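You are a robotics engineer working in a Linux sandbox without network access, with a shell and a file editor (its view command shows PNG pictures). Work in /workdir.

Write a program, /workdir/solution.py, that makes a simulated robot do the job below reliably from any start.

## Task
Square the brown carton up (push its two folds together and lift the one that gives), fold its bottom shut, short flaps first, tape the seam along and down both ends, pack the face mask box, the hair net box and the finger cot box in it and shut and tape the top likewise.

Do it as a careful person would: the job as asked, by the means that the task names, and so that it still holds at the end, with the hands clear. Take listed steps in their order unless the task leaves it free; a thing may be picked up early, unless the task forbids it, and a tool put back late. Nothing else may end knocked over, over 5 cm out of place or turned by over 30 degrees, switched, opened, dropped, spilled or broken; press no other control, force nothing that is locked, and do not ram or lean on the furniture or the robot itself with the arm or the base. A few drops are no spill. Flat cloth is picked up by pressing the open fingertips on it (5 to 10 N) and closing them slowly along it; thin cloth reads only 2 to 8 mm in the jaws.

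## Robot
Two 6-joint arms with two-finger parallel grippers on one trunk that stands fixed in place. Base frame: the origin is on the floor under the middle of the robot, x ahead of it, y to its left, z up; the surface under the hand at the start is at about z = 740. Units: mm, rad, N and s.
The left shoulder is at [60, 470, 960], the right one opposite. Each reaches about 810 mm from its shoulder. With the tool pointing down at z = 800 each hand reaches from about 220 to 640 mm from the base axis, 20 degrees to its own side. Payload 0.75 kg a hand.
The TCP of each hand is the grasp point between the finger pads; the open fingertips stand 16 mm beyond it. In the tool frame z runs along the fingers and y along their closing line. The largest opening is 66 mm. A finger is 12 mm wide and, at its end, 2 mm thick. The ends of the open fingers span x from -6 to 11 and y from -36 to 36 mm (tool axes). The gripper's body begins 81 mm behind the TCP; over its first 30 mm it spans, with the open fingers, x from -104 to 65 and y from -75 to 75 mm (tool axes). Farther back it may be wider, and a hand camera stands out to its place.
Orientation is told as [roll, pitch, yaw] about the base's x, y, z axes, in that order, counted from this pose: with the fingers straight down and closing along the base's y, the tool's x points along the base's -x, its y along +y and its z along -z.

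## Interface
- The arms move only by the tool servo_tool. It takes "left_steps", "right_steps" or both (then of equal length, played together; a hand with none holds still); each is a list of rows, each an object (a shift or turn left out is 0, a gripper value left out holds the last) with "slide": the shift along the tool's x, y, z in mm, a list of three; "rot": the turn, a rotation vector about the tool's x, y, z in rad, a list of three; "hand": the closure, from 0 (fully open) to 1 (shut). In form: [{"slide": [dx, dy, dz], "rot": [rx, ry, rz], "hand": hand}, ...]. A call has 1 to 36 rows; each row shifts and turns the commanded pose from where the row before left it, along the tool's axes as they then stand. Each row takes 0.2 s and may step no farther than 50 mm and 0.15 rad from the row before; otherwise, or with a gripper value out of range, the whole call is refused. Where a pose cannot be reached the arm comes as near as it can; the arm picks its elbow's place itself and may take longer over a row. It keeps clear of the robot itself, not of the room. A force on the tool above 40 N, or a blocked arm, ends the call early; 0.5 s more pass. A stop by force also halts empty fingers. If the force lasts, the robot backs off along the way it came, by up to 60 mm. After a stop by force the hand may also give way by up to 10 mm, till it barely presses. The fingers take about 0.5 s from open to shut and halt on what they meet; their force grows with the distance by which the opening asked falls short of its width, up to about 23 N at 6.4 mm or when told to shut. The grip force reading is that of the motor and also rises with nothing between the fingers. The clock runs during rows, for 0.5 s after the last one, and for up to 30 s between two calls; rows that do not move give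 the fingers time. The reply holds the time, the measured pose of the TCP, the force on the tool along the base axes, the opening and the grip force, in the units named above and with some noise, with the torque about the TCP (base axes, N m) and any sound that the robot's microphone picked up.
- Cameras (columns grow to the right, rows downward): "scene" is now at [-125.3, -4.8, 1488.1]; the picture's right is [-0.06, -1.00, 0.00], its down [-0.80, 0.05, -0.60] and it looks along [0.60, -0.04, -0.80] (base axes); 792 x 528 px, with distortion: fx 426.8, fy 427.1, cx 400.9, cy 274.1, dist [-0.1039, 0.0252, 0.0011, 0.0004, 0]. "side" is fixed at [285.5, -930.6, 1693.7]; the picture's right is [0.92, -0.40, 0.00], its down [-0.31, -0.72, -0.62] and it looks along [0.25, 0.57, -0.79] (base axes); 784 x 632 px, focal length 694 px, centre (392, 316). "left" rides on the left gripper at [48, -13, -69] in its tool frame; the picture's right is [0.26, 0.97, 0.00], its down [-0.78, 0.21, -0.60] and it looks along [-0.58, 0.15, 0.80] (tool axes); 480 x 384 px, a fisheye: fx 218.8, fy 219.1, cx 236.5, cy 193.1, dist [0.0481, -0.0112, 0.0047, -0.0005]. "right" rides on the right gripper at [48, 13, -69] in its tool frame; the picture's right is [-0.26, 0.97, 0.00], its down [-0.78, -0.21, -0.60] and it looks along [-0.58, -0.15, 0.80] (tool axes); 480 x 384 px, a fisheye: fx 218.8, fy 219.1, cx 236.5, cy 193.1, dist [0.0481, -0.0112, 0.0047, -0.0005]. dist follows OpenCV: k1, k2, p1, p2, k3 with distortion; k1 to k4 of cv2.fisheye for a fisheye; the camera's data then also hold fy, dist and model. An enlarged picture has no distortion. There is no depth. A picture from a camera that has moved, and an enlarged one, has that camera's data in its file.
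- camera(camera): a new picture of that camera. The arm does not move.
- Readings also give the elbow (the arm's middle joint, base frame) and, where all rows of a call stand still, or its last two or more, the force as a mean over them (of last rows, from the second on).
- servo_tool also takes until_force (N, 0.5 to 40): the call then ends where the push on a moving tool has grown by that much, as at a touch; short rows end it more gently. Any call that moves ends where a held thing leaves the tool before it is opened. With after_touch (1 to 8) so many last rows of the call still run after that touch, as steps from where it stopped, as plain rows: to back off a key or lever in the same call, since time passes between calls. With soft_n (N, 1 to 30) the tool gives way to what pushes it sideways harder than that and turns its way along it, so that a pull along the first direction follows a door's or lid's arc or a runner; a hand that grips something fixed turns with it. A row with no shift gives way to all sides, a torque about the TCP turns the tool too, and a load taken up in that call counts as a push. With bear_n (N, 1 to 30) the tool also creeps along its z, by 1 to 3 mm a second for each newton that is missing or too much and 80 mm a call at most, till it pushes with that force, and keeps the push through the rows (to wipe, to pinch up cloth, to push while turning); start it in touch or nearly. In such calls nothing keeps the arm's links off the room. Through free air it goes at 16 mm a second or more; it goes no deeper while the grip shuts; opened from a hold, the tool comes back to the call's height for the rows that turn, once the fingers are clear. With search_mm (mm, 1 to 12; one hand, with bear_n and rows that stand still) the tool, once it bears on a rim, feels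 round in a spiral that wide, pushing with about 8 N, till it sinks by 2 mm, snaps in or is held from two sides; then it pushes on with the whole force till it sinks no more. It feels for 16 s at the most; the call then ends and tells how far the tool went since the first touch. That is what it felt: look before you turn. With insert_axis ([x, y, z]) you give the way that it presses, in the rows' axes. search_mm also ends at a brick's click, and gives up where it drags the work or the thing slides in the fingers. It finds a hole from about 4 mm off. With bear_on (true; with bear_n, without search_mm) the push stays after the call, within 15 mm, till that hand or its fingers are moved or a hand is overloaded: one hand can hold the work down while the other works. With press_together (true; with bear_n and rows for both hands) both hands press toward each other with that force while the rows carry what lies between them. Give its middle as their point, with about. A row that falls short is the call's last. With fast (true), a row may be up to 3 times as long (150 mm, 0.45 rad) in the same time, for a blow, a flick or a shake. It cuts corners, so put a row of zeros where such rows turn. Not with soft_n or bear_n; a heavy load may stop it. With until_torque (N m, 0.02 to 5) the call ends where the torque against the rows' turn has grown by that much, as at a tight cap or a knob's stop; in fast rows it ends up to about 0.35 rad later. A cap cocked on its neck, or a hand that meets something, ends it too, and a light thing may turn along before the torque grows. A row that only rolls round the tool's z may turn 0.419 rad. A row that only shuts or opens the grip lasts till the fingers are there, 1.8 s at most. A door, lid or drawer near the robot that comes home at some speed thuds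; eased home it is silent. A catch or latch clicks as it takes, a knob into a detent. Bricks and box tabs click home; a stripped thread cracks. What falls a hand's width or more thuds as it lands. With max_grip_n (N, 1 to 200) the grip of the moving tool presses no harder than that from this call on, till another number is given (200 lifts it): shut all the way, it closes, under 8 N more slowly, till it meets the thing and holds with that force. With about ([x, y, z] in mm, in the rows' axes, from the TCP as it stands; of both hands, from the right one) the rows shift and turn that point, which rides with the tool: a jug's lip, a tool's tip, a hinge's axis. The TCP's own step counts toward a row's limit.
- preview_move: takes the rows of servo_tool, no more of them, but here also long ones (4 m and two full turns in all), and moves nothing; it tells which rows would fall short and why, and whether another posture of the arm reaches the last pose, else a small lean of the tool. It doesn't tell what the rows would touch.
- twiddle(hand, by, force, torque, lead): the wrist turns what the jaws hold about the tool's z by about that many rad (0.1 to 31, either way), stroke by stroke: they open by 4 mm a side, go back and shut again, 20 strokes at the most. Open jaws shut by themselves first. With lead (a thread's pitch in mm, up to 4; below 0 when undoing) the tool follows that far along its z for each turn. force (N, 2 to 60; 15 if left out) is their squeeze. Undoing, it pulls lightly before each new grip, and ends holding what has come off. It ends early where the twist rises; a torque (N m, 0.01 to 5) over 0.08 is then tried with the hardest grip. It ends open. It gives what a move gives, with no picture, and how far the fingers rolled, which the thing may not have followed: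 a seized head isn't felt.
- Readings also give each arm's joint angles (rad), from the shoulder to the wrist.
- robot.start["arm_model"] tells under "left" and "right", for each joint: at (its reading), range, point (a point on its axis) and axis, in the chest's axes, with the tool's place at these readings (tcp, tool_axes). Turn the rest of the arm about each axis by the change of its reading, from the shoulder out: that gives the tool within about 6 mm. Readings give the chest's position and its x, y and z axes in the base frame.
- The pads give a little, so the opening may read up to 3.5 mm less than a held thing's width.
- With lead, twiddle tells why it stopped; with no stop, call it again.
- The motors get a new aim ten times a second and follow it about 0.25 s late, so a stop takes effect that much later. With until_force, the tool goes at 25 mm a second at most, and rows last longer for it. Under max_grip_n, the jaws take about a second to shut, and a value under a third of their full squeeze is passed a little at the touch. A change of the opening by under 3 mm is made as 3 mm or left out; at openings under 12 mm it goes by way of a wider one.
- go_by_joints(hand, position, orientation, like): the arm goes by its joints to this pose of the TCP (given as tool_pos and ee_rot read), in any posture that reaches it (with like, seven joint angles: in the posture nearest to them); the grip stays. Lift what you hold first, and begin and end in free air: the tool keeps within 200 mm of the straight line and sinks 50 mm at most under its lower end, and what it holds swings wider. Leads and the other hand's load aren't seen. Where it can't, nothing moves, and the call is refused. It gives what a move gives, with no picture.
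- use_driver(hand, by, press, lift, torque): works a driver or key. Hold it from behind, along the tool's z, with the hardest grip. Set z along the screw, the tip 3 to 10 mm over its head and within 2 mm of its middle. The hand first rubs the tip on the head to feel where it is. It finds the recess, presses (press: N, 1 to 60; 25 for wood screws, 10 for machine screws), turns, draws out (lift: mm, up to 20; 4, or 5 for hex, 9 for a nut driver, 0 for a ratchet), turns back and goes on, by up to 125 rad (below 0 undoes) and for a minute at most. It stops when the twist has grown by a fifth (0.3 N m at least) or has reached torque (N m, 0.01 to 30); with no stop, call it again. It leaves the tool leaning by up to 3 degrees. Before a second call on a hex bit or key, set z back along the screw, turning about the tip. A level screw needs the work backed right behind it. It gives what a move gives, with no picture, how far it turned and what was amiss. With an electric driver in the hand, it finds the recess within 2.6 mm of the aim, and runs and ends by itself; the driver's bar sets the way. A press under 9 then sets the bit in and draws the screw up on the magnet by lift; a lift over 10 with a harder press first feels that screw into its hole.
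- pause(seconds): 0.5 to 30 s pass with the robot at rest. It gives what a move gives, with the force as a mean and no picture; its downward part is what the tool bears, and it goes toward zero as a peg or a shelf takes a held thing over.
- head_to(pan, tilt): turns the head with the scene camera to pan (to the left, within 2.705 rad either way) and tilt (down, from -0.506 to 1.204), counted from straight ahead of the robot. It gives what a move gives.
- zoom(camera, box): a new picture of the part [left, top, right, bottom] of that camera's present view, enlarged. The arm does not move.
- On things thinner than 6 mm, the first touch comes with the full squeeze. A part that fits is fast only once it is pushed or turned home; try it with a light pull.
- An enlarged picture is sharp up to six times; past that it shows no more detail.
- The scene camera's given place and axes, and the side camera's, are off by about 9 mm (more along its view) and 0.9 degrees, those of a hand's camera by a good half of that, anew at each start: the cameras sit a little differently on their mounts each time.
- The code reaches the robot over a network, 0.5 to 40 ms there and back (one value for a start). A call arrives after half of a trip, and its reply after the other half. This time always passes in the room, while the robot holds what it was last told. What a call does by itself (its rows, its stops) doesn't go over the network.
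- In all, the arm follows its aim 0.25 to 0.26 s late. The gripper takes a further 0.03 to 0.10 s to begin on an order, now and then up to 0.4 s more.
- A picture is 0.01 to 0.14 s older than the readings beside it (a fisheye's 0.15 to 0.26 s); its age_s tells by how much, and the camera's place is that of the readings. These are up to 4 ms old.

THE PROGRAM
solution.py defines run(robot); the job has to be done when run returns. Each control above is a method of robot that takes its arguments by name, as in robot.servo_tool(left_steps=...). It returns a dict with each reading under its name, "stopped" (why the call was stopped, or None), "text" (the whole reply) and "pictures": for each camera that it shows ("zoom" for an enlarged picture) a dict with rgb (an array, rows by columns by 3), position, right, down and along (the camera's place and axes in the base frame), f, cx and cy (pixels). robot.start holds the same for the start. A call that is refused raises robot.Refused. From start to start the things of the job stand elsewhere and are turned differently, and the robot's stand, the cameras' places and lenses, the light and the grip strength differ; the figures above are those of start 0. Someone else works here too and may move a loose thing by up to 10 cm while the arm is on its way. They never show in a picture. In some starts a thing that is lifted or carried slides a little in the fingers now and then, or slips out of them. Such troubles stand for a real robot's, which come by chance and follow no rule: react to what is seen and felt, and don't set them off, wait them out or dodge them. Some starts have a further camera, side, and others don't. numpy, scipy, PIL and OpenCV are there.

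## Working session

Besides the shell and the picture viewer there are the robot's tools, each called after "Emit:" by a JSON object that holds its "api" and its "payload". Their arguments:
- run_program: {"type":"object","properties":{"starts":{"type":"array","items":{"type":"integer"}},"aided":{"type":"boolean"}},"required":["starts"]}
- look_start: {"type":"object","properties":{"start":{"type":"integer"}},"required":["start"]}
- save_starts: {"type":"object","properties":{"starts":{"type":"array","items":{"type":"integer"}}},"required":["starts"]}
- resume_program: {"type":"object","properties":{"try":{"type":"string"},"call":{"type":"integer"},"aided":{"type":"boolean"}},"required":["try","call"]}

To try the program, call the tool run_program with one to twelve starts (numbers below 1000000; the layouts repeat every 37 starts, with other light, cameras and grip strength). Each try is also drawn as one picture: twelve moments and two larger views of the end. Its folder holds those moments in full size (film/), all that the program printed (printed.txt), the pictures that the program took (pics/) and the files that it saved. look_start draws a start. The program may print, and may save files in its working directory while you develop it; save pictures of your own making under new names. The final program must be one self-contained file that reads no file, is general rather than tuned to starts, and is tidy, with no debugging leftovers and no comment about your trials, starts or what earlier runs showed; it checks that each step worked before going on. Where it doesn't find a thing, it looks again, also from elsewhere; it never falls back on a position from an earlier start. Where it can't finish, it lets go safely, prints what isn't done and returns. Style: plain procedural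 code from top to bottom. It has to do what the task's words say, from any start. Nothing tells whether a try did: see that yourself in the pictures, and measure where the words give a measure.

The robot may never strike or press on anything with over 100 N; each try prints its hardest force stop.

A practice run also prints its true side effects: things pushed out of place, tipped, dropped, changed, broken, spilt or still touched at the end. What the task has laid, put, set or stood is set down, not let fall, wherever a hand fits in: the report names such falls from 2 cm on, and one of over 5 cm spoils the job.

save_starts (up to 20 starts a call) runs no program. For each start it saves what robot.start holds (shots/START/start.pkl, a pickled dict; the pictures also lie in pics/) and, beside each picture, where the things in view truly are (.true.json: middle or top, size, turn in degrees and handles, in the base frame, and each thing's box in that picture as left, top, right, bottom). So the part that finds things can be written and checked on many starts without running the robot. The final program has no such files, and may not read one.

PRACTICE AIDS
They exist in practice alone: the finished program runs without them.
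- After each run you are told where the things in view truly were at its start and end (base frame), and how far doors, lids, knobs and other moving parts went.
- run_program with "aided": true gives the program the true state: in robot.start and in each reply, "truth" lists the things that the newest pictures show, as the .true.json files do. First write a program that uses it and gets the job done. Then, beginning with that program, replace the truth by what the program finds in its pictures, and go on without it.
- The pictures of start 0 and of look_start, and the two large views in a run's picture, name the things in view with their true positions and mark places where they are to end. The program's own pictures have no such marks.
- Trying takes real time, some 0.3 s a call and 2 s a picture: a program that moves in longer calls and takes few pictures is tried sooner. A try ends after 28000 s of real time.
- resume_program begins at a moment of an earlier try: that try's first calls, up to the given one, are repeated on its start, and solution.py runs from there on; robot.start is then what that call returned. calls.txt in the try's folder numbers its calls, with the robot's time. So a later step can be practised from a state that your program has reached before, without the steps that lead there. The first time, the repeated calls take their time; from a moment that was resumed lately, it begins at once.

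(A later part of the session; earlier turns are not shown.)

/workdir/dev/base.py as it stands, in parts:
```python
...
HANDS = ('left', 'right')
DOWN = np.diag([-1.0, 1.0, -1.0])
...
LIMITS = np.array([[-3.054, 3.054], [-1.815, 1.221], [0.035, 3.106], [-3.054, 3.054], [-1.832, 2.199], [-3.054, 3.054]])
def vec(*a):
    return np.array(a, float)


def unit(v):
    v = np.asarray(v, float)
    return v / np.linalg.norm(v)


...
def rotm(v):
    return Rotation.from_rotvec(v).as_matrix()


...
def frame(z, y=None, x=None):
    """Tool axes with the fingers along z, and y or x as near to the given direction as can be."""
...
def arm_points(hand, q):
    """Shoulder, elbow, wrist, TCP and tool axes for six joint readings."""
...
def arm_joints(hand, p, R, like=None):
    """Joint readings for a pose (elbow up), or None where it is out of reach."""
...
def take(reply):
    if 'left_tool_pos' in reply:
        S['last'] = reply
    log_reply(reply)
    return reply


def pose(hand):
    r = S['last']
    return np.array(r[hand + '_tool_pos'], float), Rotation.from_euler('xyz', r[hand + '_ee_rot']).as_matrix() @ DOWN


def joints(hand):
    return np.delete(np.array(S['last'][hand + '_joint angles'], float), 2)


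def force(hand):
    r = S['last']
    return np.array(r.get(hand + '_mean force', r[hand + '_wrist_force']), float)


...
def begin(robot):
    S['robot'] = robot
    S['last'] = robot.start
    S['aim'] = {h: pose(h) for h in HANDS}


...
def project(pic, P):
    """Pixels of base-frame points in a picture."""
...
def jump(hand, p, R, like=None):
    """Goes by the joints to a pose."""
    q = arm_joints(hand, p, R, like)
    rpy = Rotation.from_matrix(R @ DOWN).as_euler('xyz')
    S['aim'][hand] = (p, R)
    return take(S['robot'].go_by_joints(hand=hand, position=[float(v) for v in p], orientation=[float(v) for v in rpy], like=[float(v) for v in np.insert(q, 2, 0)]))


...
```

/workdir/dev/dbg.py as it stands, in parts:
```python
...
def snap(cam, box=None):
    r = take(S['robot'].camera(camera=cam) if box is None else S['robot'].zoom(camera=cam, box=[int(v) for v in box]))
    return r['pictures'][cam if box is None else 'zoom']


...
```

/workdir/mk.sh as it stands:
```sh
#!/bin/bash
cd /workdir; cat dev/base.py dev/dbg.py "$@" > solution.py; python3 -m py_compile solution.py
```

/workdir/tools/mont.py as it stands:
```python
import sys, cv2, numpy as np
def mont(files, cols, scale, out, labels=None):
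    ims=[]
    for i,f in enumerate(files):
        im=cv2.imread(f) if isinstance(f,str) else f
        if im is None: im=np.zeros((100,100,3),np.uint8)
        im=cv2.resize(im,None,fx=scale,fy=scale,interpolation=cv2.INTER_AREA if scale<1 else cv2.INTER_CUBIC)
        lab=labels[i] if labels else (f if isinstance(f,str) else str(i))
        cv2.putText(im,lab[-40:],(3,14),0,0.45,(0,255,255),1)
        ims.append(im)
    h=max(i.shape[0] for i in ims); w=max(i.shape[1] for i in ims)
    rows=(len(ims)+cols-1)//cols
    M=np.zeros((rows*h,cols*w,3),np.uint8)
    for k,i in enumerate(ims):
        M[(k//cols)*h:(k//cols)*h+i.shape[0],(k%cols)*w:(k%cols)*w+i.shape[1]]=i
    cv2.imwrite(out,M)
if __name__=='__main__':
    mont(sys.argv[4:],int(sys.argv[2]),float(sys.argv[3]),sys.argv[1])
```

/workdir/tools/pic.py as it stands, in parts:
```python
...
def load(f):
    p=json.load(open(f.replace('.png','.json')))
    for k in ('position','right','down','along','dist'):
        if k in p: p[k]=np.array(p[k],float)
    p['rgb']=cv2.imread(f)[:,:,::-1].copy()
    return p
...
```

View /workdir/view/m.png

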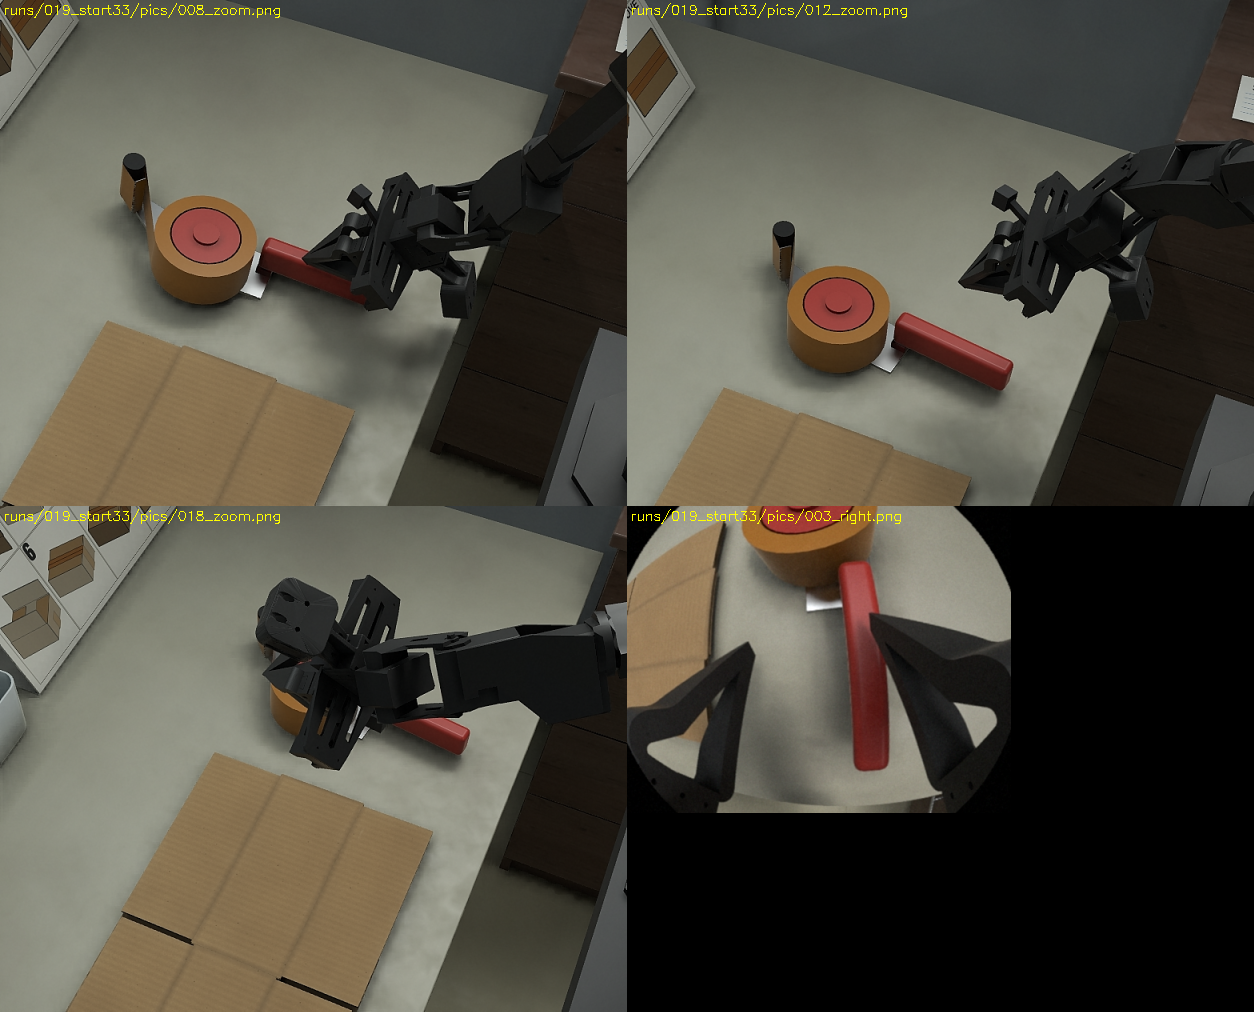

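```bash
cd /workdir; cat > tools/ov.py <<'E'
exec(open('/workdir/tools/pic.py').read())
def circle(c,r,n=48):
    a=np.linspace(0,2*np.pi,n); return np.column_stack([c[0]+r*np.cos(a),c[1]+r*np.sin(a),np.full(n,c[2])])
def seg(a,b,n=12): return np.linspace(a,b,n)
def boxlines(lo,hi):
    L=[]
    for ax in range(3):
        o=[i for i in range(3) if i!=ax]
        for s in (0,1):
            for t in (0,1):
                a=np.array(lo,float); a[o[0]]=(lo,hi)[s][o[0]]; a[o[1]]=(lo,hi)[t][o[1]]; b=a.copy(); b[ax]=hi[ax]; L.append(seg(a,b))
    return L
GUN=[circle((0,0,25),55),circle((0,0,25),38),circle((0,0,-24),55),circle((105,-57,27),12),circle((105,-57,-24),12)]+boxlines((-187,-39,-16),(-57,-15,16))
def draw(im,pic,lines,p,R,col=(0,255,0),k=1):
    for l in lines:
        cv2.polylines(im,[np.round(project(pic,l@R.T+p)*k*8).astype(np.int32)],False,col,1,cv2.LINE_AA,3)
E
python3 - <<'E'
exec(open('/workdir/tools/ov.py').read())
out=[]
for f,hub in (('runs/019_start33/pics/003_right.png',(556.5,-590,769)),('runs/018_start9/pics/003_right.png',(406.5,-540,769))):
    p=load(f); im=cv2.resize(p['rgb'][:,:,::-1],None,fx=1.5,fy=1.5); draw(im,p,GUN,vec(*hub),np.eye(3),k=1.5); out.append(im)
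cv2.imwrite('view/m.png',np.hstack(out))
E
```

```text
(no output)
```

View /workdir/view/m.png

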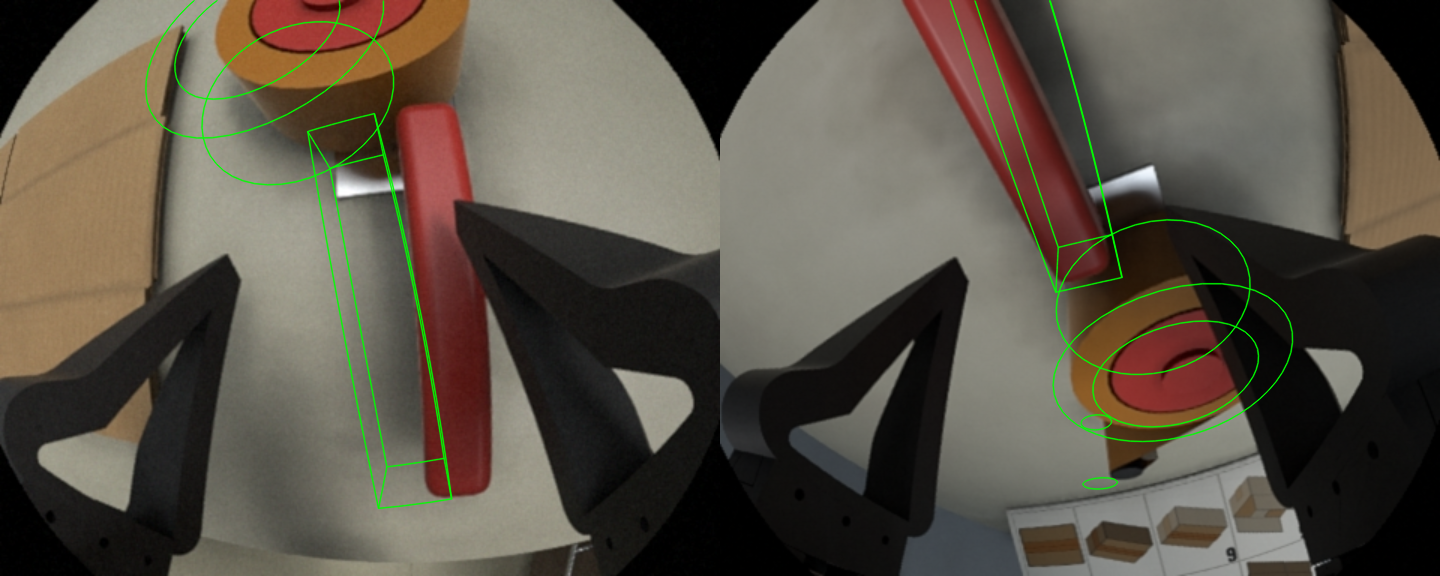

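```bash
cd /workdir; python3 - <<'E'
import pickle,numpy as np
L=pickle.load(open('runs/019_start33/log.pkl','rb'))
for i,l in enumerate(L[:7]):
    r=l[0]; print(i+1,r.get('right_joint angles'),[(t['centre'],t['yaw']) for t in r.get('truth',[]) if 'gun' in t['name']])
print(L[2][0]['text'][:1500])
E
cat runs/019*/pics/003_right.json; cat runs/019*/calls.txt | cut -c1-150
```

```text
1 [-0.529, 0.112, 0.0, 2.321, -1.705, -0.346, -1.834] [([523.0, -600.0, 769.0], 0.0)]
2 [-0.529, 0.354, 0.0, 2.344, -1.052, -0.401, -2.543] [([523.0, -600.0, 769.0], 0.0)]
3 None [([523.0, -600.0, 769.0], 0.0)]
4 [-0.541, 0.452, 0.0, 2.311, -0.834, -0.515, -2.805] [([540.0, -599.0, 773.0], 8.0)]
5 [-0.553, 0.459, 0.0, 2.299, -0.819, -0.52, -2.796] [([543.0, -593.0, 773.0], 3.0)]
6 None [([543.0, -593.0, 773.0], 3.0)]
7 None [([543.0, -593.0, 773.0], 3.0)]
taken
{"position": [431.6, -626.7, 883.1], "right": [-0.1869, -0.9669, -0.1735], "down": [-0.9774, 0.2008, -0.0663], "along": [0.0989, 0.1572, -0.9826], "f": 218.8, "cx": 236.5, "cy": 193.1, "fy": 219.1, "dist": [0.0481, -0.0112, 0.0047, -0.0005], "model": "fisheye", "age_s": 0.21}1 2.8 s go_by_joints
2 4.1 s servo_tool
3 4.1 s camera
4 6.0 s servo_tool
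5 7.9 s servo_tool
6 7.9 s camera
7 7.9 s zoom
8 9.9 s servo_tool
9 12.4 s servo_tool
10 12.4 s zoom
11 18.9 s servo_tool
12 25.0 s servo_tool
13 25.0 s camera
14 25.0 s zoom
15 25.1 s camera
```

```bash
cd /workdir; python3 - <<'E'
import cv2,numpy as np
exec(open('tools/mont.py').read().split("if __name__")[0])
ims=[cv2.imread(f'shots/{s}/pics/000_scene.png')[120:480,120:720] for s in range(0,36)]
mont(ims,6,0.42,'view/m.png')
E
```

```text
(no output)
```

View /workdir/view/m.png

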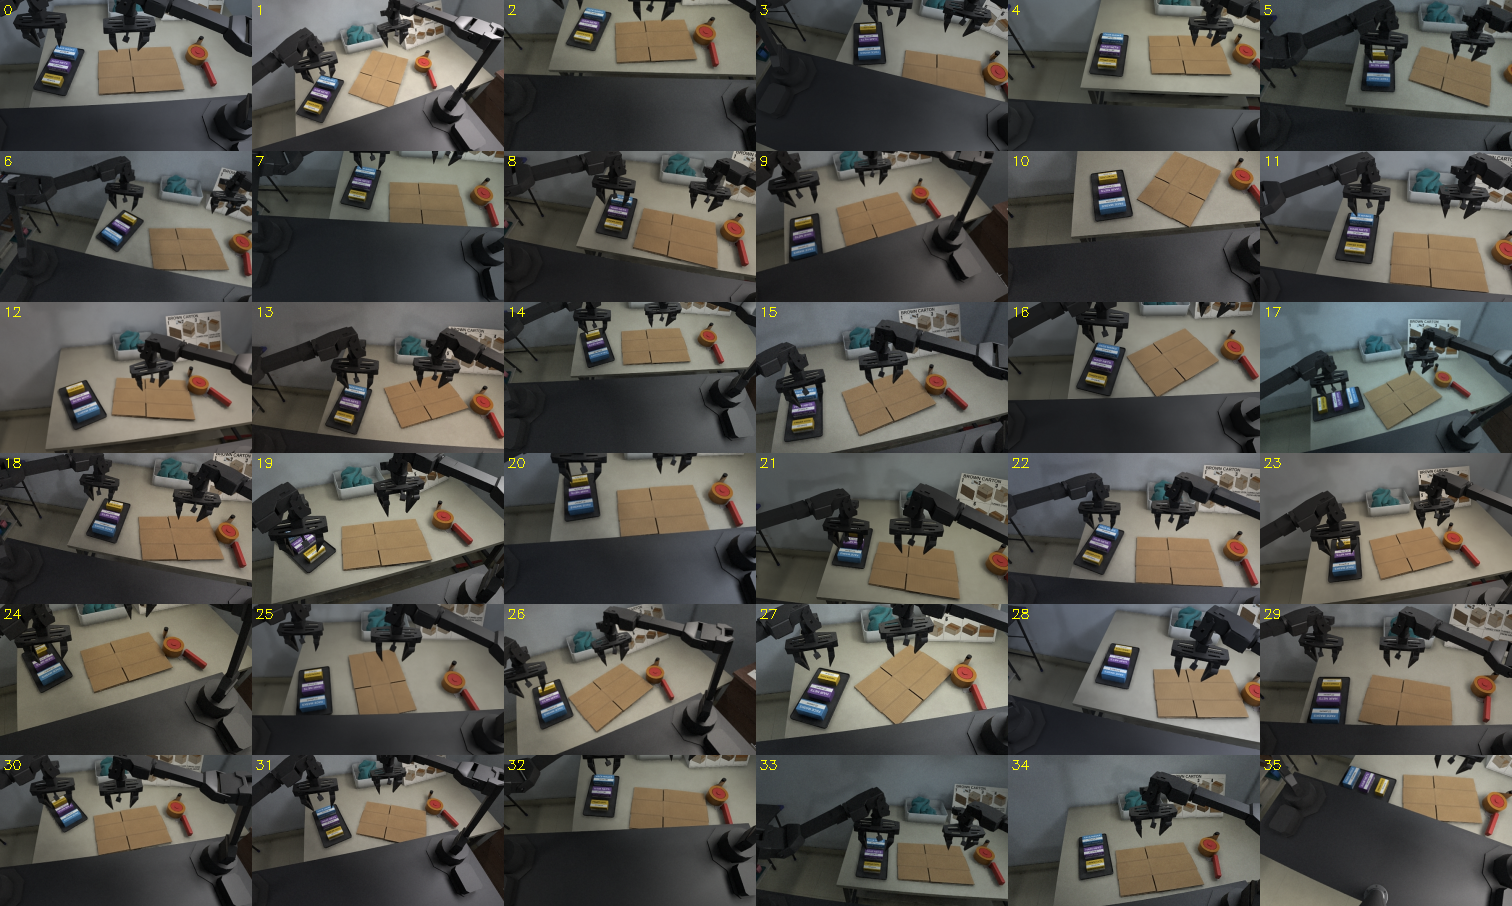

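```bash
cd /workdir; cat > dev/cal.py <<'E'
def run(robot):
    begin(robot)
    T = {t['name']: t for t in robot.start['truth']}
    lw, bw = vec(*T['brown carton left wall']['centre']), vec(*T['brown carton back wall']['centre'])
    c = lw + unit(bw - lw) * 120
    rng = np.random.default_rng(int(c[0]))
    park = {'left': (vec(260, 520, 1080), DOWN), 'right': (vec(200, -720, 1080), DOWN)}
    data = []
    for h in HANDS:
        jump(h, *park[h])
    for h in HANDS:
        Q = []
        while len(Q) < 36:
            p = c + vec(*rng.uniform(-170, 170, 2), rng.uniform(170, 330))
            z = unit(unit(c - p) + rng.normal(0, .3, 3))
            R = frame(z, y=rng.normal(0, 1, 3))
            cam = p + R @ vec(48, 0, -69)
            if np.dot(R @ vec(-.3, 0, .95), unit(c - cam)) < .95 or z[2] > -.3 or p[0] < 230:
                continue
            q = arm_joints(h, p, R, vec(0, 0, 0, *rng.uniform(-1.5, 1.5, 3)))
            if q is None or (q < LIMITS[:, 0] + .1).any() or (q > LIMITS[:, 1] - .1).any() or q[2] < .35:
                continue
            Q.append(q)
        q = joints(h)
        while Q:
            q = Q.pop(int(np.argmin([np.abs(q - k).sum() for k in Q])))
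            try:
                jump(h, *arm_points(h, q)[3:], like=q)
            except robot.Refused as e:
                print('refused', str(e)[:80])
                continue
            take(robot.pause(seconds=0.5))
            pic = snap(h)
            data.append((h, joints(h), pose(h), force(h), pic))
        jump(h, *park[h])
    pickle.dump((data, T, robot.start['arm_model'], snap('scene')), open('cal.pkl', 'wb'))
E
./mk.sh dev/cal.py
```

```text
(no output)
```

Emit:
{"api": "run_program", "payload": {"starts": [11,36,33], "aided": true}}

```text
start 11: the program ran to its end; ended at 208 s after 221 calls; force stops 0; side effects: none; picture: runs/020_start11/film.png
truly, at the start (base frame, mm): brown carton middle [353.0, -135.0, 742.0], turned -90.0 degrees; face mask box middle [528.0, 151.0, 765.0], turned -90.0 degrees; brown carton inside top [308.0, -135.0, 828.0], turned -90.0 degrees; hair net box middle [440.0, 151.0, 763.0], turned -90.0 degrees; finger cot box middle [354.0, 151.0, 761.0], turned -90.0 degrees; order tray middle [440.0, 151.0, 745.0], turned -90.0 degrees; brown carton back wall middle [353.0, -305.0, 752.0], turned to 178.0 degrees (shut 90.0, open 0.0); brown carton left wall middle [353.0, -100.0, 749.0], turned to 2.0 degrees (shut 90.0, open 0.0); brown carton back top flap middle [447.0, -305.0, 752.0], turned to 0.0 degrees (shut 90.0, open 0.0); brown carton back bottom flap middle [259.0, -305.0, 752.0], turned to 0.0 degrees (shut 90.0, open 0.0); brown carton right wall middle [353.0, -340.0, 745.0], turned to 2.0 degrees (shut 90.0, open 0.0); brown carton front top flap middle [447.0, -135.0, 742.0], turned to 0.0 degrees (shut 90.0, open 0.0); brown carton front bottom flap middle [259.0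, -135.0, 742.0], turned to 0.0 degrees (shut 90.0, open 0.0); brown carton left top flap middle [443.0, -100.0, 749.0], turned to 0.0 degrees (shut 90.0, open 0.0); brown carton left bottom flap middle [263.0, -100.0, 749.0], turned to 0.0 degrees (shut 90.0, open 0.0); brown carton right top flap middle [443.0, -340.0, 745.0], turned to -0.0 degrees (shut 90.0, open 0.0)
truly, at the end (base frame, mm): face mask box middle [528.0, 151.0, 765.0], turned -90.0 degrees; brown carton inside top [308.0, -135.0, 828.0], turned -90.0 degrees; hair net box middle [440.0, 151.0, 763.0], turned -90.0 degrees; finger cot box middle [354.0, 151.0, 761.0], turned -90.0 degrees; stock card middle [40.0, -967.0, 851.0], turned -176.0 degrees; red tape gun middle [373.0, -550.0, 769.0], turned 0.0 degrees
truly, parts that move: brown carton back wall turns from 90 (shut) to 0 (open) degrees: 178 at the start, 178 to 178 on the way, 178 at the end; brown carton left wall turns from 90 (shut) to 0 (open) degrees: 2 at the start, 2 to 2 on the way, 2 at the end; brown carton back top flap turns from 90 (shut) to 0 (open) degrees: 0 at the start, 0 to 0 on the way, 0 at the end; brown carton back bottom flap turns from 90 (shut) to 0 (open) degrees: 0 at the start, 0 to 0 on the way, 0 at the end; brown carton right wall turns from 90 (shut) to 0 (open) degrees: 2 at the start, 2 to 2 on the way, 2 at the end; brown carton front top flap turns from 90 (shut) to 0 (open) degrees: 0 at the start, 0 to 0 on the way, 0 at the end; brown carton front bottom flap turns from 90 (shut) to 0 (open) degrees: 0 at the start, 0 to 0 on the way, 0 at the end; brown carton left top flap turns from 90 (shut) to 0 (open) degrees: 0 at the start, 0 to 0 on the way, 0 at the end

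start 36: the program ran to its end; ended at 205 s after 221 calls; force stops 0; side effects: none; picture: runs/020_start36/film.png
truly, at the start (base frame, mm): face mask box middle [399.0, 149.0, 765.0], turned 75.0 degrees; brown carton inside top [308.0, -185.0, 828.0], turned -90.0 degrees; hair net box middle [484.0, 126.0, 763.0], turned 75.0 degrees; finger cot box middle [567.0, 104.0, 761.0], turned 75.0 degrees; brown carton back top flap middle [447.0, -355.0, 752.0], turned to 0.0 degrees (shut 90.0, open 0.0); brown carton back wall middle [353.0, -355.0, 752.0], turned to 178.0 degrees (shut 90.0, open 0.0); brown carton front top flap middle [447.0, -185.0, 742.0], turned to 0.0 degrees (shut 90.0, open 0.0); brown carton back bottom flap middle [259.0, -355.0, 752.0], turned to 0.0 degrees (shut 90.0, open 0.0); red tape gun middle [373.0, -600.0, 769.0], turned 0.0 degrees; brown carton left top flap middle [443.0, -150.0, 749.0], turned to 0.0 degrees (shut 90.0, open 0.0); brown carton left wall middle [353.0, -150.0, 749.0], turned to 2.0 degrees (shut 90.0, open 0.0); brown carton front bottom flap middle [259.0, -185.0, 742.0], turned to 0.0 degrees (shut 90.0, open 0.0); brown carton left bottom flap middle [263.0, -150.0, 749.0], turned to 0.0 degrees (shut 90.0, open 0.0); order tray middle [484.0, 126.0, 745.0], turned 75.0 degrees; teal t-shirt middle [814.0, -257.0, 788.0], its own corners (two of the hem, then the upper outer ends) [[720.0, -266.0, 749.0], [824.0, -238.0, 746.0], [733.0, -386.0, 756.0], [745.0, -198.0, 745.0]], the middle of its top edge [924.0, -290.0, 749.0], 12% lying open; laundry tub middle [822.0, -280.0, 782.0], turned -90.0 degrees
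truly, at the end (base frame, mm): face mask box middle [399.0, 149.0, 765.0], turned 75.0 degrees; brown carton inside top [308.0, -185.0, 828.0], turned -90.0 degrees; hair net box middle [484.0, 126.0, 763.0], turned 75.0 degrees; finger cot box middle [567.0, 104.0, 761.0], turned 75.0 degrees; red tape gun middle [373.0, -600.0, 769.0], turned 0.0 degrees; stock card middle [40.0, -1017.0, 851.0], turned -176.0 degrees
truly, parts that move: brown carton back top flap turns from 90 (shut) to 0 (open) degrees: 0 at the start, 0 to 0 on the way, 0 at the end; brown carton back wall turns from 90 (shut) to 0 (open) degrees: 178 at the start, 178 to 178 on the way, 178 at the end; brown carton front top flap turns from 90 (shut) to 0 (open) degrees: 0 at the start, 0 to 0 on the way, 0 at the end; brown carton back bottom flap turns from 90 (shut) to 0 (open) degrees: 0 at the start, 0 to 0 on the way, 0 at the end; brown carton left top flap turns from 90 (shut) to 0 (open) degrees: 0 at the start, 0 to 0 on the way, 0 at the end; brown carton left wall turns from 90 (shut) to 0 (open) degrees: 2 at the start, 2 to 2 on the way, 2 at the end; brown carton front bottom flap turns from 90 (shut) to 0 (open) degrees: 0 at the start, 0 to 0 on the way, 0 at the end; brown carton left bottom flap turns from 90 (shut) to 0 (open) degrees: 0 at the start, 0 to 0 on the way, 0 at the end

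start 33: the program ran to its end; ended at 206 s after 221 calls; force stops 0; side effects: none; picture: runs/020_start33/film.png
truly, at the start (base frame, mm): face mask box middle [591.0, 75.0, 765.0], turned -90.0 degrees; brown carton inside top [458.0, -185.0, 828.0], turned -90.0 degrees; hair net box middle [503.0, 75.0, 763.0], turned -90.0 degrees; finger cot box middle [417.0, 75.0, 761.0], turned -90.0 degrees; brown carton back bottom flap middle [409.0, -355.0, 752.0], turned to 0.0 degrees (shut 90.0, open 0.0); brown carton front bottom flap middle [409.0, -185.0, 742.0], turned to 0.0 degrees (shut 90.0, open 0.0); brown carton left bottom flap middle [413.0, -150.0, 749.0], turned to 0.0 degrees (shut 90.0, open 0.0); brown carton back wall middle [503.0, -355.0, 752.0], turned to 178.0 degrees (shut 90.0, open 0.0); brown carton left wall middle [503.0, -150.0, 749.0], turned to 2.0 degrees (shut 90.0, open 0.0); brown carton back top flap middle [597.0, -355.0, 752.0], turned to 0.0 degrees (shut 90.0, open 0.0); brown carton front top flap middle [597.0, -185.0, 742.0], turned to 0.0 degrees (shut 90.0, open 0.0); brown carton left top flap middle [593.0, -150.0, 749.0], turned to 0.0 degrees (shut 90.0, open 0.0); order tray middle [503.0, 75.0, 745.0], turned -90.0 degrees; red tape gun middle [523.0, -600.0, 769.0], turned 0.0 degrees
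truly, at the end (base frame, mm): face mask box middle [591.0, 75.0, 765.0], turned -90.0 degrees; brown carton inside top [458.0, -185.0, 828.0], turned -90.0 degrees; hair net box middle [503.0, 75.0, 763.0], turned -90.0 degrees; finger cot box middle [417.0, 75.0, 761.0], turned -90.0 degrees; stock card middle [190.0, -1017.0, 851.0], turned -176.0 degrees
truly, parts that move: brown carton back bottom flap turns from 90 (shut) to 0 (open) degrees: 0 at the start, 0 to 0 on the way, 0 at the end; brown carton front bottom flap turns from 90 (shut) to 0 (open) degrees: 0 at the start, 0 to 0 on the way, 0 at the end; brown carton left bottom flap turns from 90 (shut) to 0 (open) degrees: 0 at the start, 0 to 0 on the way, 0 at the end; brown carton back wall turns from 90 (shut) to 0 (open) degrees: 178 at the start, 178 to 178 on the way, 178 at the end; brown carton left wall turns from 90 (shut) to 0 (open) degrees: 2 at the start, 2 to 2 on the way, 2 at the end; brown carton back top flap turns from 90 (shut) to 0 (open) degrees: 0 at the start, 0 to 0 on the way, 0 at the end; brown carton front top flap turns from 90 (shut) to 0 (open) degrees: 0 at the start, 0 to 0 on the way, 0 at the end; brown carton left top flap turns from 90 (shut) to 0 (open) degrees: 0 at the start, 0 to 0 on the way, 0 at the end
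```

```bash
cd /workdir; python3 - <<'E'
import cv2,numpy as np,pickle
exec(open('tools/mont.py').read().split("if __name__")[0])
ims=[]
for r in ('020_start11','020_start33','020_start36'):
    D=pickle.load(open(f'runs/{r}/cal.pkl','rb'))[0]
    ims+=[D[i][4]['rgb'][:,:,::-1].copy() for i in (3,20,50)]
mont(ims,3,1,'view/m.png')
print(pickle.load(open(f'runs/{r}/cal.pkl','rb'))[2]['right'])
E
```

```text
{'at': [0.24016, 0.22183, 0.0, 1.55561, -0.00052, 1.38527, 0.23736], 'range': [[-3.05433, 3.05433], [-1.81514, 1.22173], [0.0, 0.0], [0.03491, 3.10669], [-3.05433, 3.05433], [-1.8326, 2.19911], [-3.05433, 3.05433]], 'point': [[60.0, -470.0, -48.0], [60.0, -470.0, 0.0], [60.0, -470.0, 0.0], [180.5, -440.5, 279.5], [370.7, -393.9, 238.5], [465.7, -370.7, 218.0], [463.6, -371.2, 113.3]], 'axis': [[0.0, 0.0, 1.0], [-0.2378, 0.9713, 0.0], [0.0, 0.0, 0.0], [-0.2378, 0.9713, 0.0], [0.9506, 0.2328, -0.2052], [-0.2379, 0.9713, -0.0006], [-0.0205, -0.0056, -0.9998]], 'slides': [False, False, False, False, False, False, False], 'tcp': [461.7, -371.8, 18.3], 'tool_axes': [[-0.9998, -0.0021, 0.0197], [-0.0022, 1.0, -0.0056], [-0.0197, -0.0056, -0.9998]]}
```

View /workdir/view/m.png

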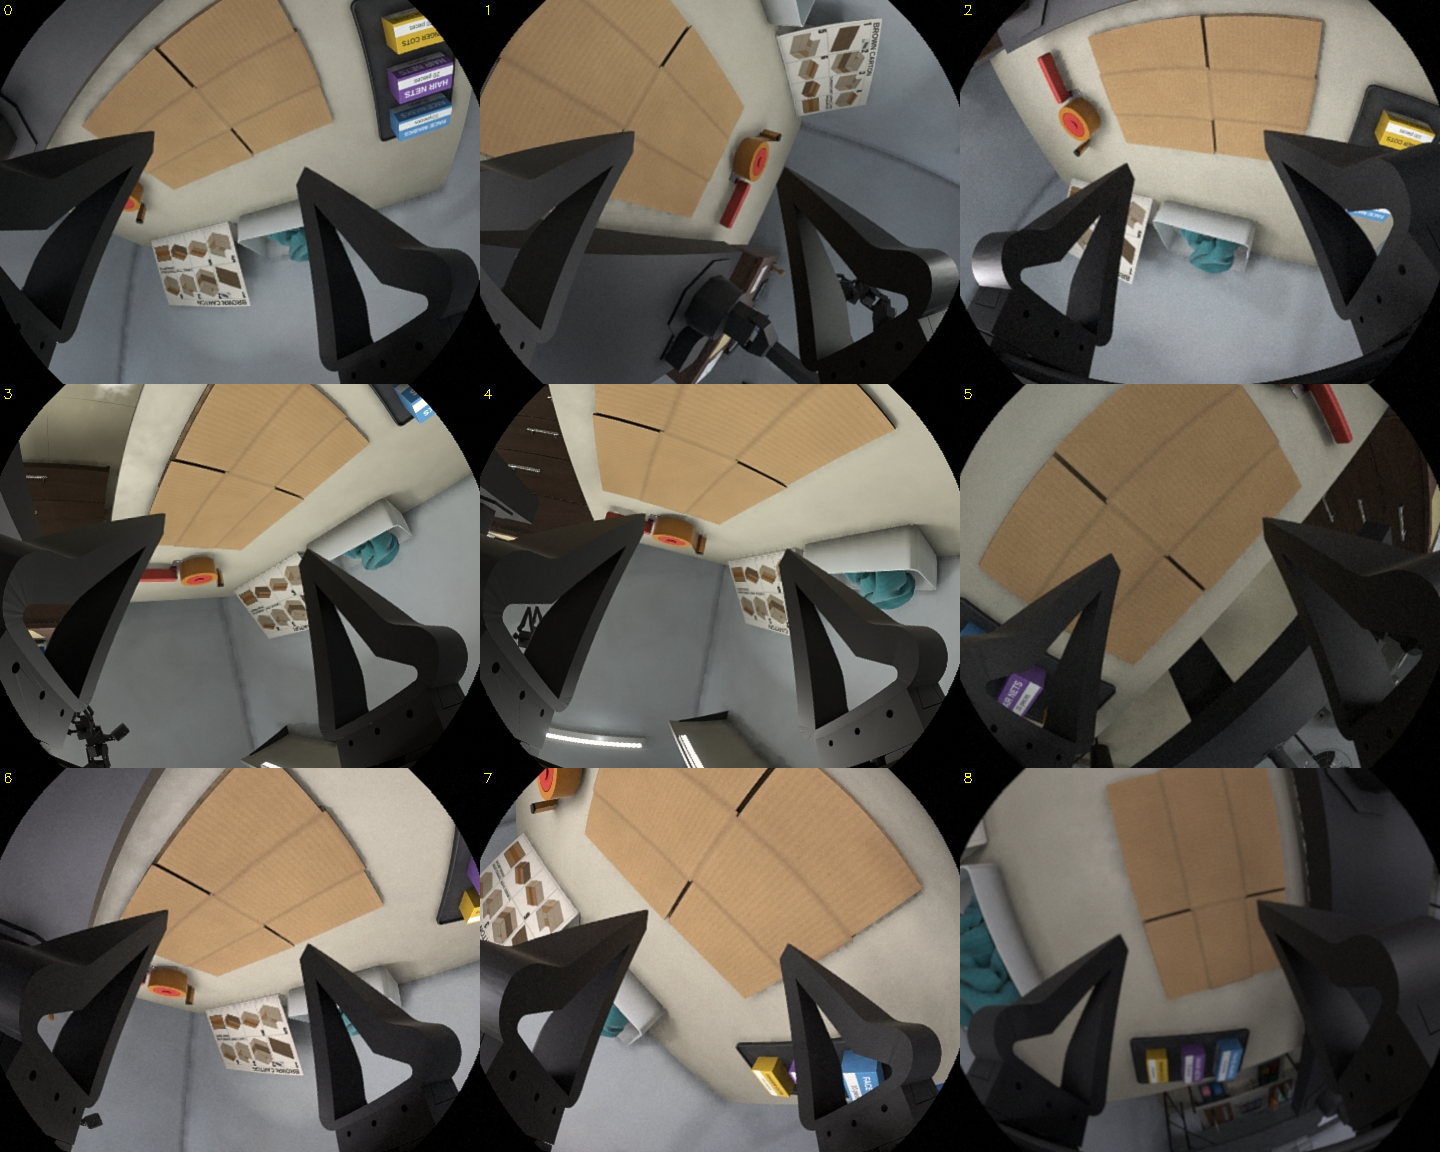

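```bash
cd /workdir; cat > dev/fit0.py <<'E'
LONG, SHORT, HALF, FLAP, CARD = 240.0, 170.0, 51.0, 86.0, 3.5


def slab(centre, axes, half):
    return np.asarray(centre, float), np.asarray(axes, float), np.asarray(half, float)


def carton_slabs(shear, folds=np.zeros(8)):
    """Walls and flaps in the carton's own axes: x along the long walls, z from bottom to top, origin in the middle."""
    d = vec(math.cos(math.radians(shear)), math.sin(math.radians(shear)), 0)
    parts = []
    for k, (along, across, length, half) in enumerate(((X, -d * SHORT, LONG, HALF), (d, X * LONG, SHORT, HALF - 4), (-X, d * SHORT, LONG, HALF), (-d, -X * LONG, SHORT, HALF - 4))):
        out = np.cross(along, Z)
        mid = across / 2 + out * CARD / 2
        parts.append(slab(mid, [along, Z, out], [length / 2, half, CARD / 2]))
        for e, end in enumerate((-1, 1)):
            a = math.radians(folds[4 * e + k])
            up = end * Z * math.cos(a) - out * math.sin(a)
            parts.append(slab(mid + end * half * Z + up * FLAP / 2, [along, up, np.cross(along, up)], [length / 2 - 4, FLAP / 2, CARD / 2]))
    return parts


def placed(parts, p, R):
    return [(p + R @ c, A @ R.T, h) for c, A, h in parts]


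EDGES = [(ax, s, t) for ax in range(3) for s in (-1, 1) for t in (-1, 1)]


def edge_layout(parts, gap):
    """For each sample on the slabs' edges: its slab, its place in that slab and the edge's axis."""
    rows = []
    for i, (c, A, h) in enumerate(parts):
        for ax, s, t in EDGES:
            n = int(2 * h[ax] / gap)
            for k in range(n):
                rows.append([i, ax, *np.roll([(k + 0.5) / n * 2 - 1, s, t], ax)])
    rows = np.array(rows)
    return rows[:, 0].astype(int), rows[:, 1].astype(int), rows[:, 2:]


def edge_points(parts, layout):
    i, ax, local = layout
    C, A, H = (np.array(v)[i] for v in zip(*parts))
    return C + np.einsum('ni,nij->nj', local * H, A), A[np.arange(len(i)), ax]


def hits(parts, eye, d):
    """Distance along each ray to the nearest slab, infinite where it meets none."""
    C, A, H = (np.array(v) for v in zip(*parts))
    o = np.einsum('mij,mj->mi', A, eye - C)
    e = np.einsum('mij,nj->nmi', A, d) + 1e-12
    a, b = (-H - o) / e, (H - o) / e
    near, far = np.minimum(a, b).max(-1), np.maximum(a, b).min(-1)
    return np.where((near < far) & (near > 0), near, np.inf).min(1)


def outline(parts, layout, pic):
    """Samples on the silhouette, with their pixels and outward normals."""
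    P, T = edge_points(parts, layout)
    eye = pic['position']
    side = np.cross(P - eye, T)
    side /= np.linalg.norm(side, axis=1, keepdims=True) + 1e-9
    free = [np.isinf(hits(parts, eye, P + side * s - eye)) for s in (0.3, -0.3)]
    side[free[1]] *= -1
    keep = (free[0] != free[1]) & np.isinf(hits(parts, eye, P + side * 6 - eye)) & ((P - eye) @ pic['along'] > 20)
    u = project(pic, P)
    t = project(pic, P + T) - u
    n = np.column_stack([-t[:, 1], t[:, 0]]) / (np.linalg.norm(t, axis=1, keepdims=True) + 1e-9)
    n *= np.sign(((project(pic, P + side) - u) * n).sum(1))[:, None]
    h, w = pic['rgb'].shape[:2]
    keep &= (u[:, 0] > 3) & (u[:, 0] < w - 4) & (u[:, 1] > 3) & (u[:, 1] < h - 4)
    return np.flatnonzero(keep), u[keep], n[keep]


def sample(image, uv):
    return cv2.remap(image, uv[..., 0].astype(np.float32), uv[..., 1].astype(np.float32), cv2.INTER_LINEAR, borderMode=cv2.BORDER_REPLICATE)


def brown_maps(pic):
    rgb = cv2.GaussianBlur(pic['rgb'].astype(np.float32), (0, 0), 0.8)
    r, g, b = np.moveaxis(rgb, -1, 0)
    return (r - b) / (r + g + b + 40), rgb.mean(-1)


def seek_edges(maps, u, n, reach):
    """Along each normal, the nearest good step from card to something pale; NaN where there is none."""
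    s = np.arange(-reach - 7, reach + 7.1, 0.5)
    uv = u[:, None] + n[:, None] * s[None, :, None]
    warm, light = sample(maps[0], uv), sample(maps[1], uv)
    k = np.arange(14, len(s) - 14)
    step = warm[:, k - 3] - warm[:, k + 3]
    good = (warm[:, k - 10] - warm[:, k + 12] > 0.05) & (light[:, k + 12] > 0.62 * light[:, k - 10]) & (warm[:, k - 10] < 0.3)
    score = np.where(good, step * np.exp(-0.5 * (s[k] / reach) ** 2), 0)
    best = score.argmax(1)
    rows = np.arange(len(u))
    return np.where(score[rows, best] > 0.025, s[k][best], np.nan)


def moved(pic, x):
    """A camera shifted by x[:3] and turned about itself by x[3:] degrees."""
    R = rotm(np.radians(x[3:6]))
    return dict(pic, position=pic['position'] + x[:3], **{k: R @ pic[k] for k in ('right', 'down', 'along')})


def fit_camera(pic, parts, x=np.zeros(6), reaches=(45, 30, 18, 10, 6, 4, 3)):
    layout = edge_layout(parts, 10)
    maps = brown_maps(pic)
    P = edge_points(parts, layout)[0]
    for reach in reaches:
        i, u, n = outline(parts, layout, moved(pic, x))
        d = seek_edges(maps, u, n, reach)
        ok = ~np.isnan(d)
        i, u, n = i[ok], (u + n * d[:, None])[ok], n[ok]
        f = lambda x: np.r_[((project(moved(pic, x), P[i]) - u) * n).sum(1), x[:3] / 15 * reach / 8, x[3:] / 5 * reach / 8]
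        r = least_squares(f, x, loss='cauchy', f_scale=reach / 4, max_nfev=15)
        x = r.x
    res = r.fun[:len(i)]
    return x, r.jac.T @ r.jac, (np.abs(res) < 1).sum(), len(ok), np.median(np.abs(res)), u
E
cat > tools/calfit.py <<'E'
import pickle,sys,time
exec(open('/workdir/tools/pic.py').read()); exec(open('/workdir/dev/fit0.py').read()); exec(open('/workdir/tools/mont.py').read().split("if __name")[0])
def flat_parts(T):
    lw=vec(*T['brown carton left wall']['centre']); bw=vec(*T['brown carton back wall']['centre'])
    e=unit((bw-lw)*[1,1,0]); c=lw+e*120; c[2]=746.9
    return placed(carton_slabs(2.3),c,np.column_stack([e,Z,np.cross(e,Z)]))
if __name__=='__main__':
  for r in sys.argv[1:]:
    D,T,_,_=pickle.load(open(f'runs/{r}/cal.pkl','rb')); parts=flat_parts(T); out=[]; ims=[]; t0=time.time()
    for k,(h,q,ps,F,pic) in enumerate(D):
        for key in ('position','right','down','along'): pic[key]=np.array(pic[key],float)
        x,H,n,m,med,u=fit_camera(pic,parts)
        out.append((h,q,ps,{a:b for a,b in pic.items() if a!='rgb'},x,H,n,m,med))
        if k%9==0: print(k,h,q.round(1),x.round(1),n,m,round(med,2),np.sqrt(np.diag(np.linalg.inv(H))).round(1))
        if k%12==0:
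            im=pic['rgb'][:,:,::-1].copy(); i,uu,nn=outline(parts,edge_layout(parts,10),moved(pic,x))
            for a in uu: cv2.circle(im,tuple(int(v) for v in a.round()),1,(0,255,0),-1)
            for a in u: im[int(round(a[1]))%384,int(round(a[0]))%480]=(0,0,255)
            ims.append(im)
    print(time.time()-t0); pickle.dump(out,open(f'runs/{r}/calfit.pkl','wb')); mont(ims,3,1,'view/m.png')
E
python3 tools/calfit.py 020_start11 020_start36 020_start33
```

```text
0 left [ 1.1  0.5  1.1  0.3  1.2 -0.1] [ 5.  -0.6  2.1  2.   2.5  2.5] 224 234 0.01 [2.6 1.1 2.1 0.2 0.4 0.1]
9 left [1.  0.9 0.7 0.2 1.1 1.9] [ 6.5  5.8 -2.   0.2  4.1  1.9] 92 103 0.02 [6.1 1.4 0.7 0.2 1.  0.1]
18 left [ 1.4  0.8  0.6 -0.6  1.4 -1.6] [10.6  1.1 -1.5 -0.9  2.2  3.7] 102 134 0.02 [5.1 1.9 1.6 0.3 0.7 0.1]
27 left [ 1.5  0.7  1.1  2.2 -1.2  1.7] [ 6.8 -8.7 -3.4 -4.3  1.4  0.7] 145 184 0.01 [3.3 1.7 2.8 0.2 0.6 0.1]
36 right [ 0.1 -0.2  2.1  0.4  1.4 -1. ] [ 3.1 -1.8  9.1  0.9 -1.5  4. ] 114 132 0.02 [3.5 1.  1.8 0.2 0.6 0.1]
45 right [ 1.1  0.8  0.8 -0.5  2.  -1.9] [ 3.   4.   2.3 -0.5  4.   3.3] 113 134 0.03 [2.5 1.1 0.8 0.2 0.4 0.1]
54 right [ 0.9 -0.4  2.1  0.1  0.9  1.7] [-10.   -6.2   5.1  -0.4  -2.1   4.1] 150 179 0.02 [2.6 3.3 1.6 0.4 0.4 0.1]
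63 right [ 0.4 -0.2  2.4 -2.8 -0.7 -0.5] [-5.8  2.3  9.  -0.4 -1.8  3.8] 86 100 0.02 [2.  1.1 0.4 0.2 0.4 0.1]
5.906989336013794
0 left [ 1.3  0.7  0.9 -0.3  1.1 -0.1] [-5.5 -0.  -1.6  0.8 -1.7 -1. ] 93 109 0.02 [3.6 1.6 2.6 0.2 0.7 0.2]
9 left [ 1.2  0.6  1.2  0.   0.6 -2.2] [ 3.2 -5.3  4.2  1.2 -0.9 -1.4] 153 188 0.02 [3.2 1.3 1.1 0.2 0.5 0.1]
18 left [1.  1.  0.7 0.7 1.1 1.4] [-5.6 -5.1  2.2  0.6 -1.5 -1.1] 117 133 0.04 [2.4 0.9 0.6 0.1 0.4 0.1]
27 left [ 1.3  1.1  0.5  2.6 -1.  -0.5] [-0.7 -7.8  3.6  0.9 -0.4 -0.8] 77 92 0.01 [3.8 1.6 2.8 0.2 0.8 0.1]
36 right [-0.1  0.   1.7  0.5  1.6 -1.3] [-6.8  3.9  9.9 -0.7 -0.5 -3.1] 122 122 0.01 [4.3 2.3 2.2 0.3 0.6 0.2]
45 right [ 0.2 -0.8  2.9  0.8  0.6  1.1] [-3.3 -3.1  8.8  0.5 -0.8 -2.7] 147 172 0.06 [1.  2.5 1.3 0.3 0.2 0.1]
54 right [ 1.1 -0.3  2.1 -0.4  1.3 -2.2] [-12.8  -4.1   6.2   2.6  -1.3  -1.3] 114 134 0.03 [3.2 3.8 1.1 0.4 0.4 0.2]
63 right [ 0.7 -0.1  1.8  2.8 -1.2  0.5] [-3.2 -5.8  5.  -0.7  2.  -3. ] 108 134 0.02 [3.1 2.8 0.6 0.3 0.4 0.1]
5.414267539978027
0 left [ 1.1  0.8  0.6  0.   1.2 -0.1] [ 0.5  6.1  6.2 -2.3  2.5  0.6] 159 161 0.02 [1.7 1.4 2.5 0.2 0.3 0.2]
9 left [1.  0.8 0.8 0.3 0.8 1.2] [ 4.6  8.7  9.3 -1.8  2.3  1.4] 164 174 0.02 [1.6 1.4 1.8 0.2 0.3 0.1]
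18 left [ 1.   1.   0.5  0.1  0.8 -1. ] [ 5.9 11.9  5.3 -2.9  3.4  0.5] 82 95 0.01 [1.9 3.2 1.2 0.2 0.4 0.1]
27 left [ 1.   0.7  0.8 -2.7 -0.8 -0.5] [ 5.3  7.9 12.2 -2.   2.1  1.3] 103 134 0.03 [3.9 3.6 3.1 0.5 0.5 0.2]
36 right [ 0.7 -0.   1.6 -0.2  1.4 -0.8] [ 0.2  5.2  2.9 -1.5 -5.   1.7] 107 117 0.02 [5.2 4.5 4.1 0.4 0.8 0.2]
45 right [-0.1  0.6  1.3  0.5  1.8  0.6] [ -0.9  14.6 -15.2  -7.1  -0.5   1.5] 102 122 0.02 [2.8 1.  0.7 0.2 0.5 0.1]
54 right [ 0.4 -0.3  2.2 -0.1  0.9  0.3] [-0.5  6.7 -7.  -3.3 -5.3  3.1] 113 131 0.02 [0.9 3.1 1.7 0.4 0.3 0.2]
63 right [ 0.  -0.3  2.3  0.5  0.7  2.9] [-8.8  8.  -3.5 -4.9 -2.3  2.1] 99 117 0.05 [2.7 2.1 2.4 0.3 0.5 0.2]
5.495903253555298
```

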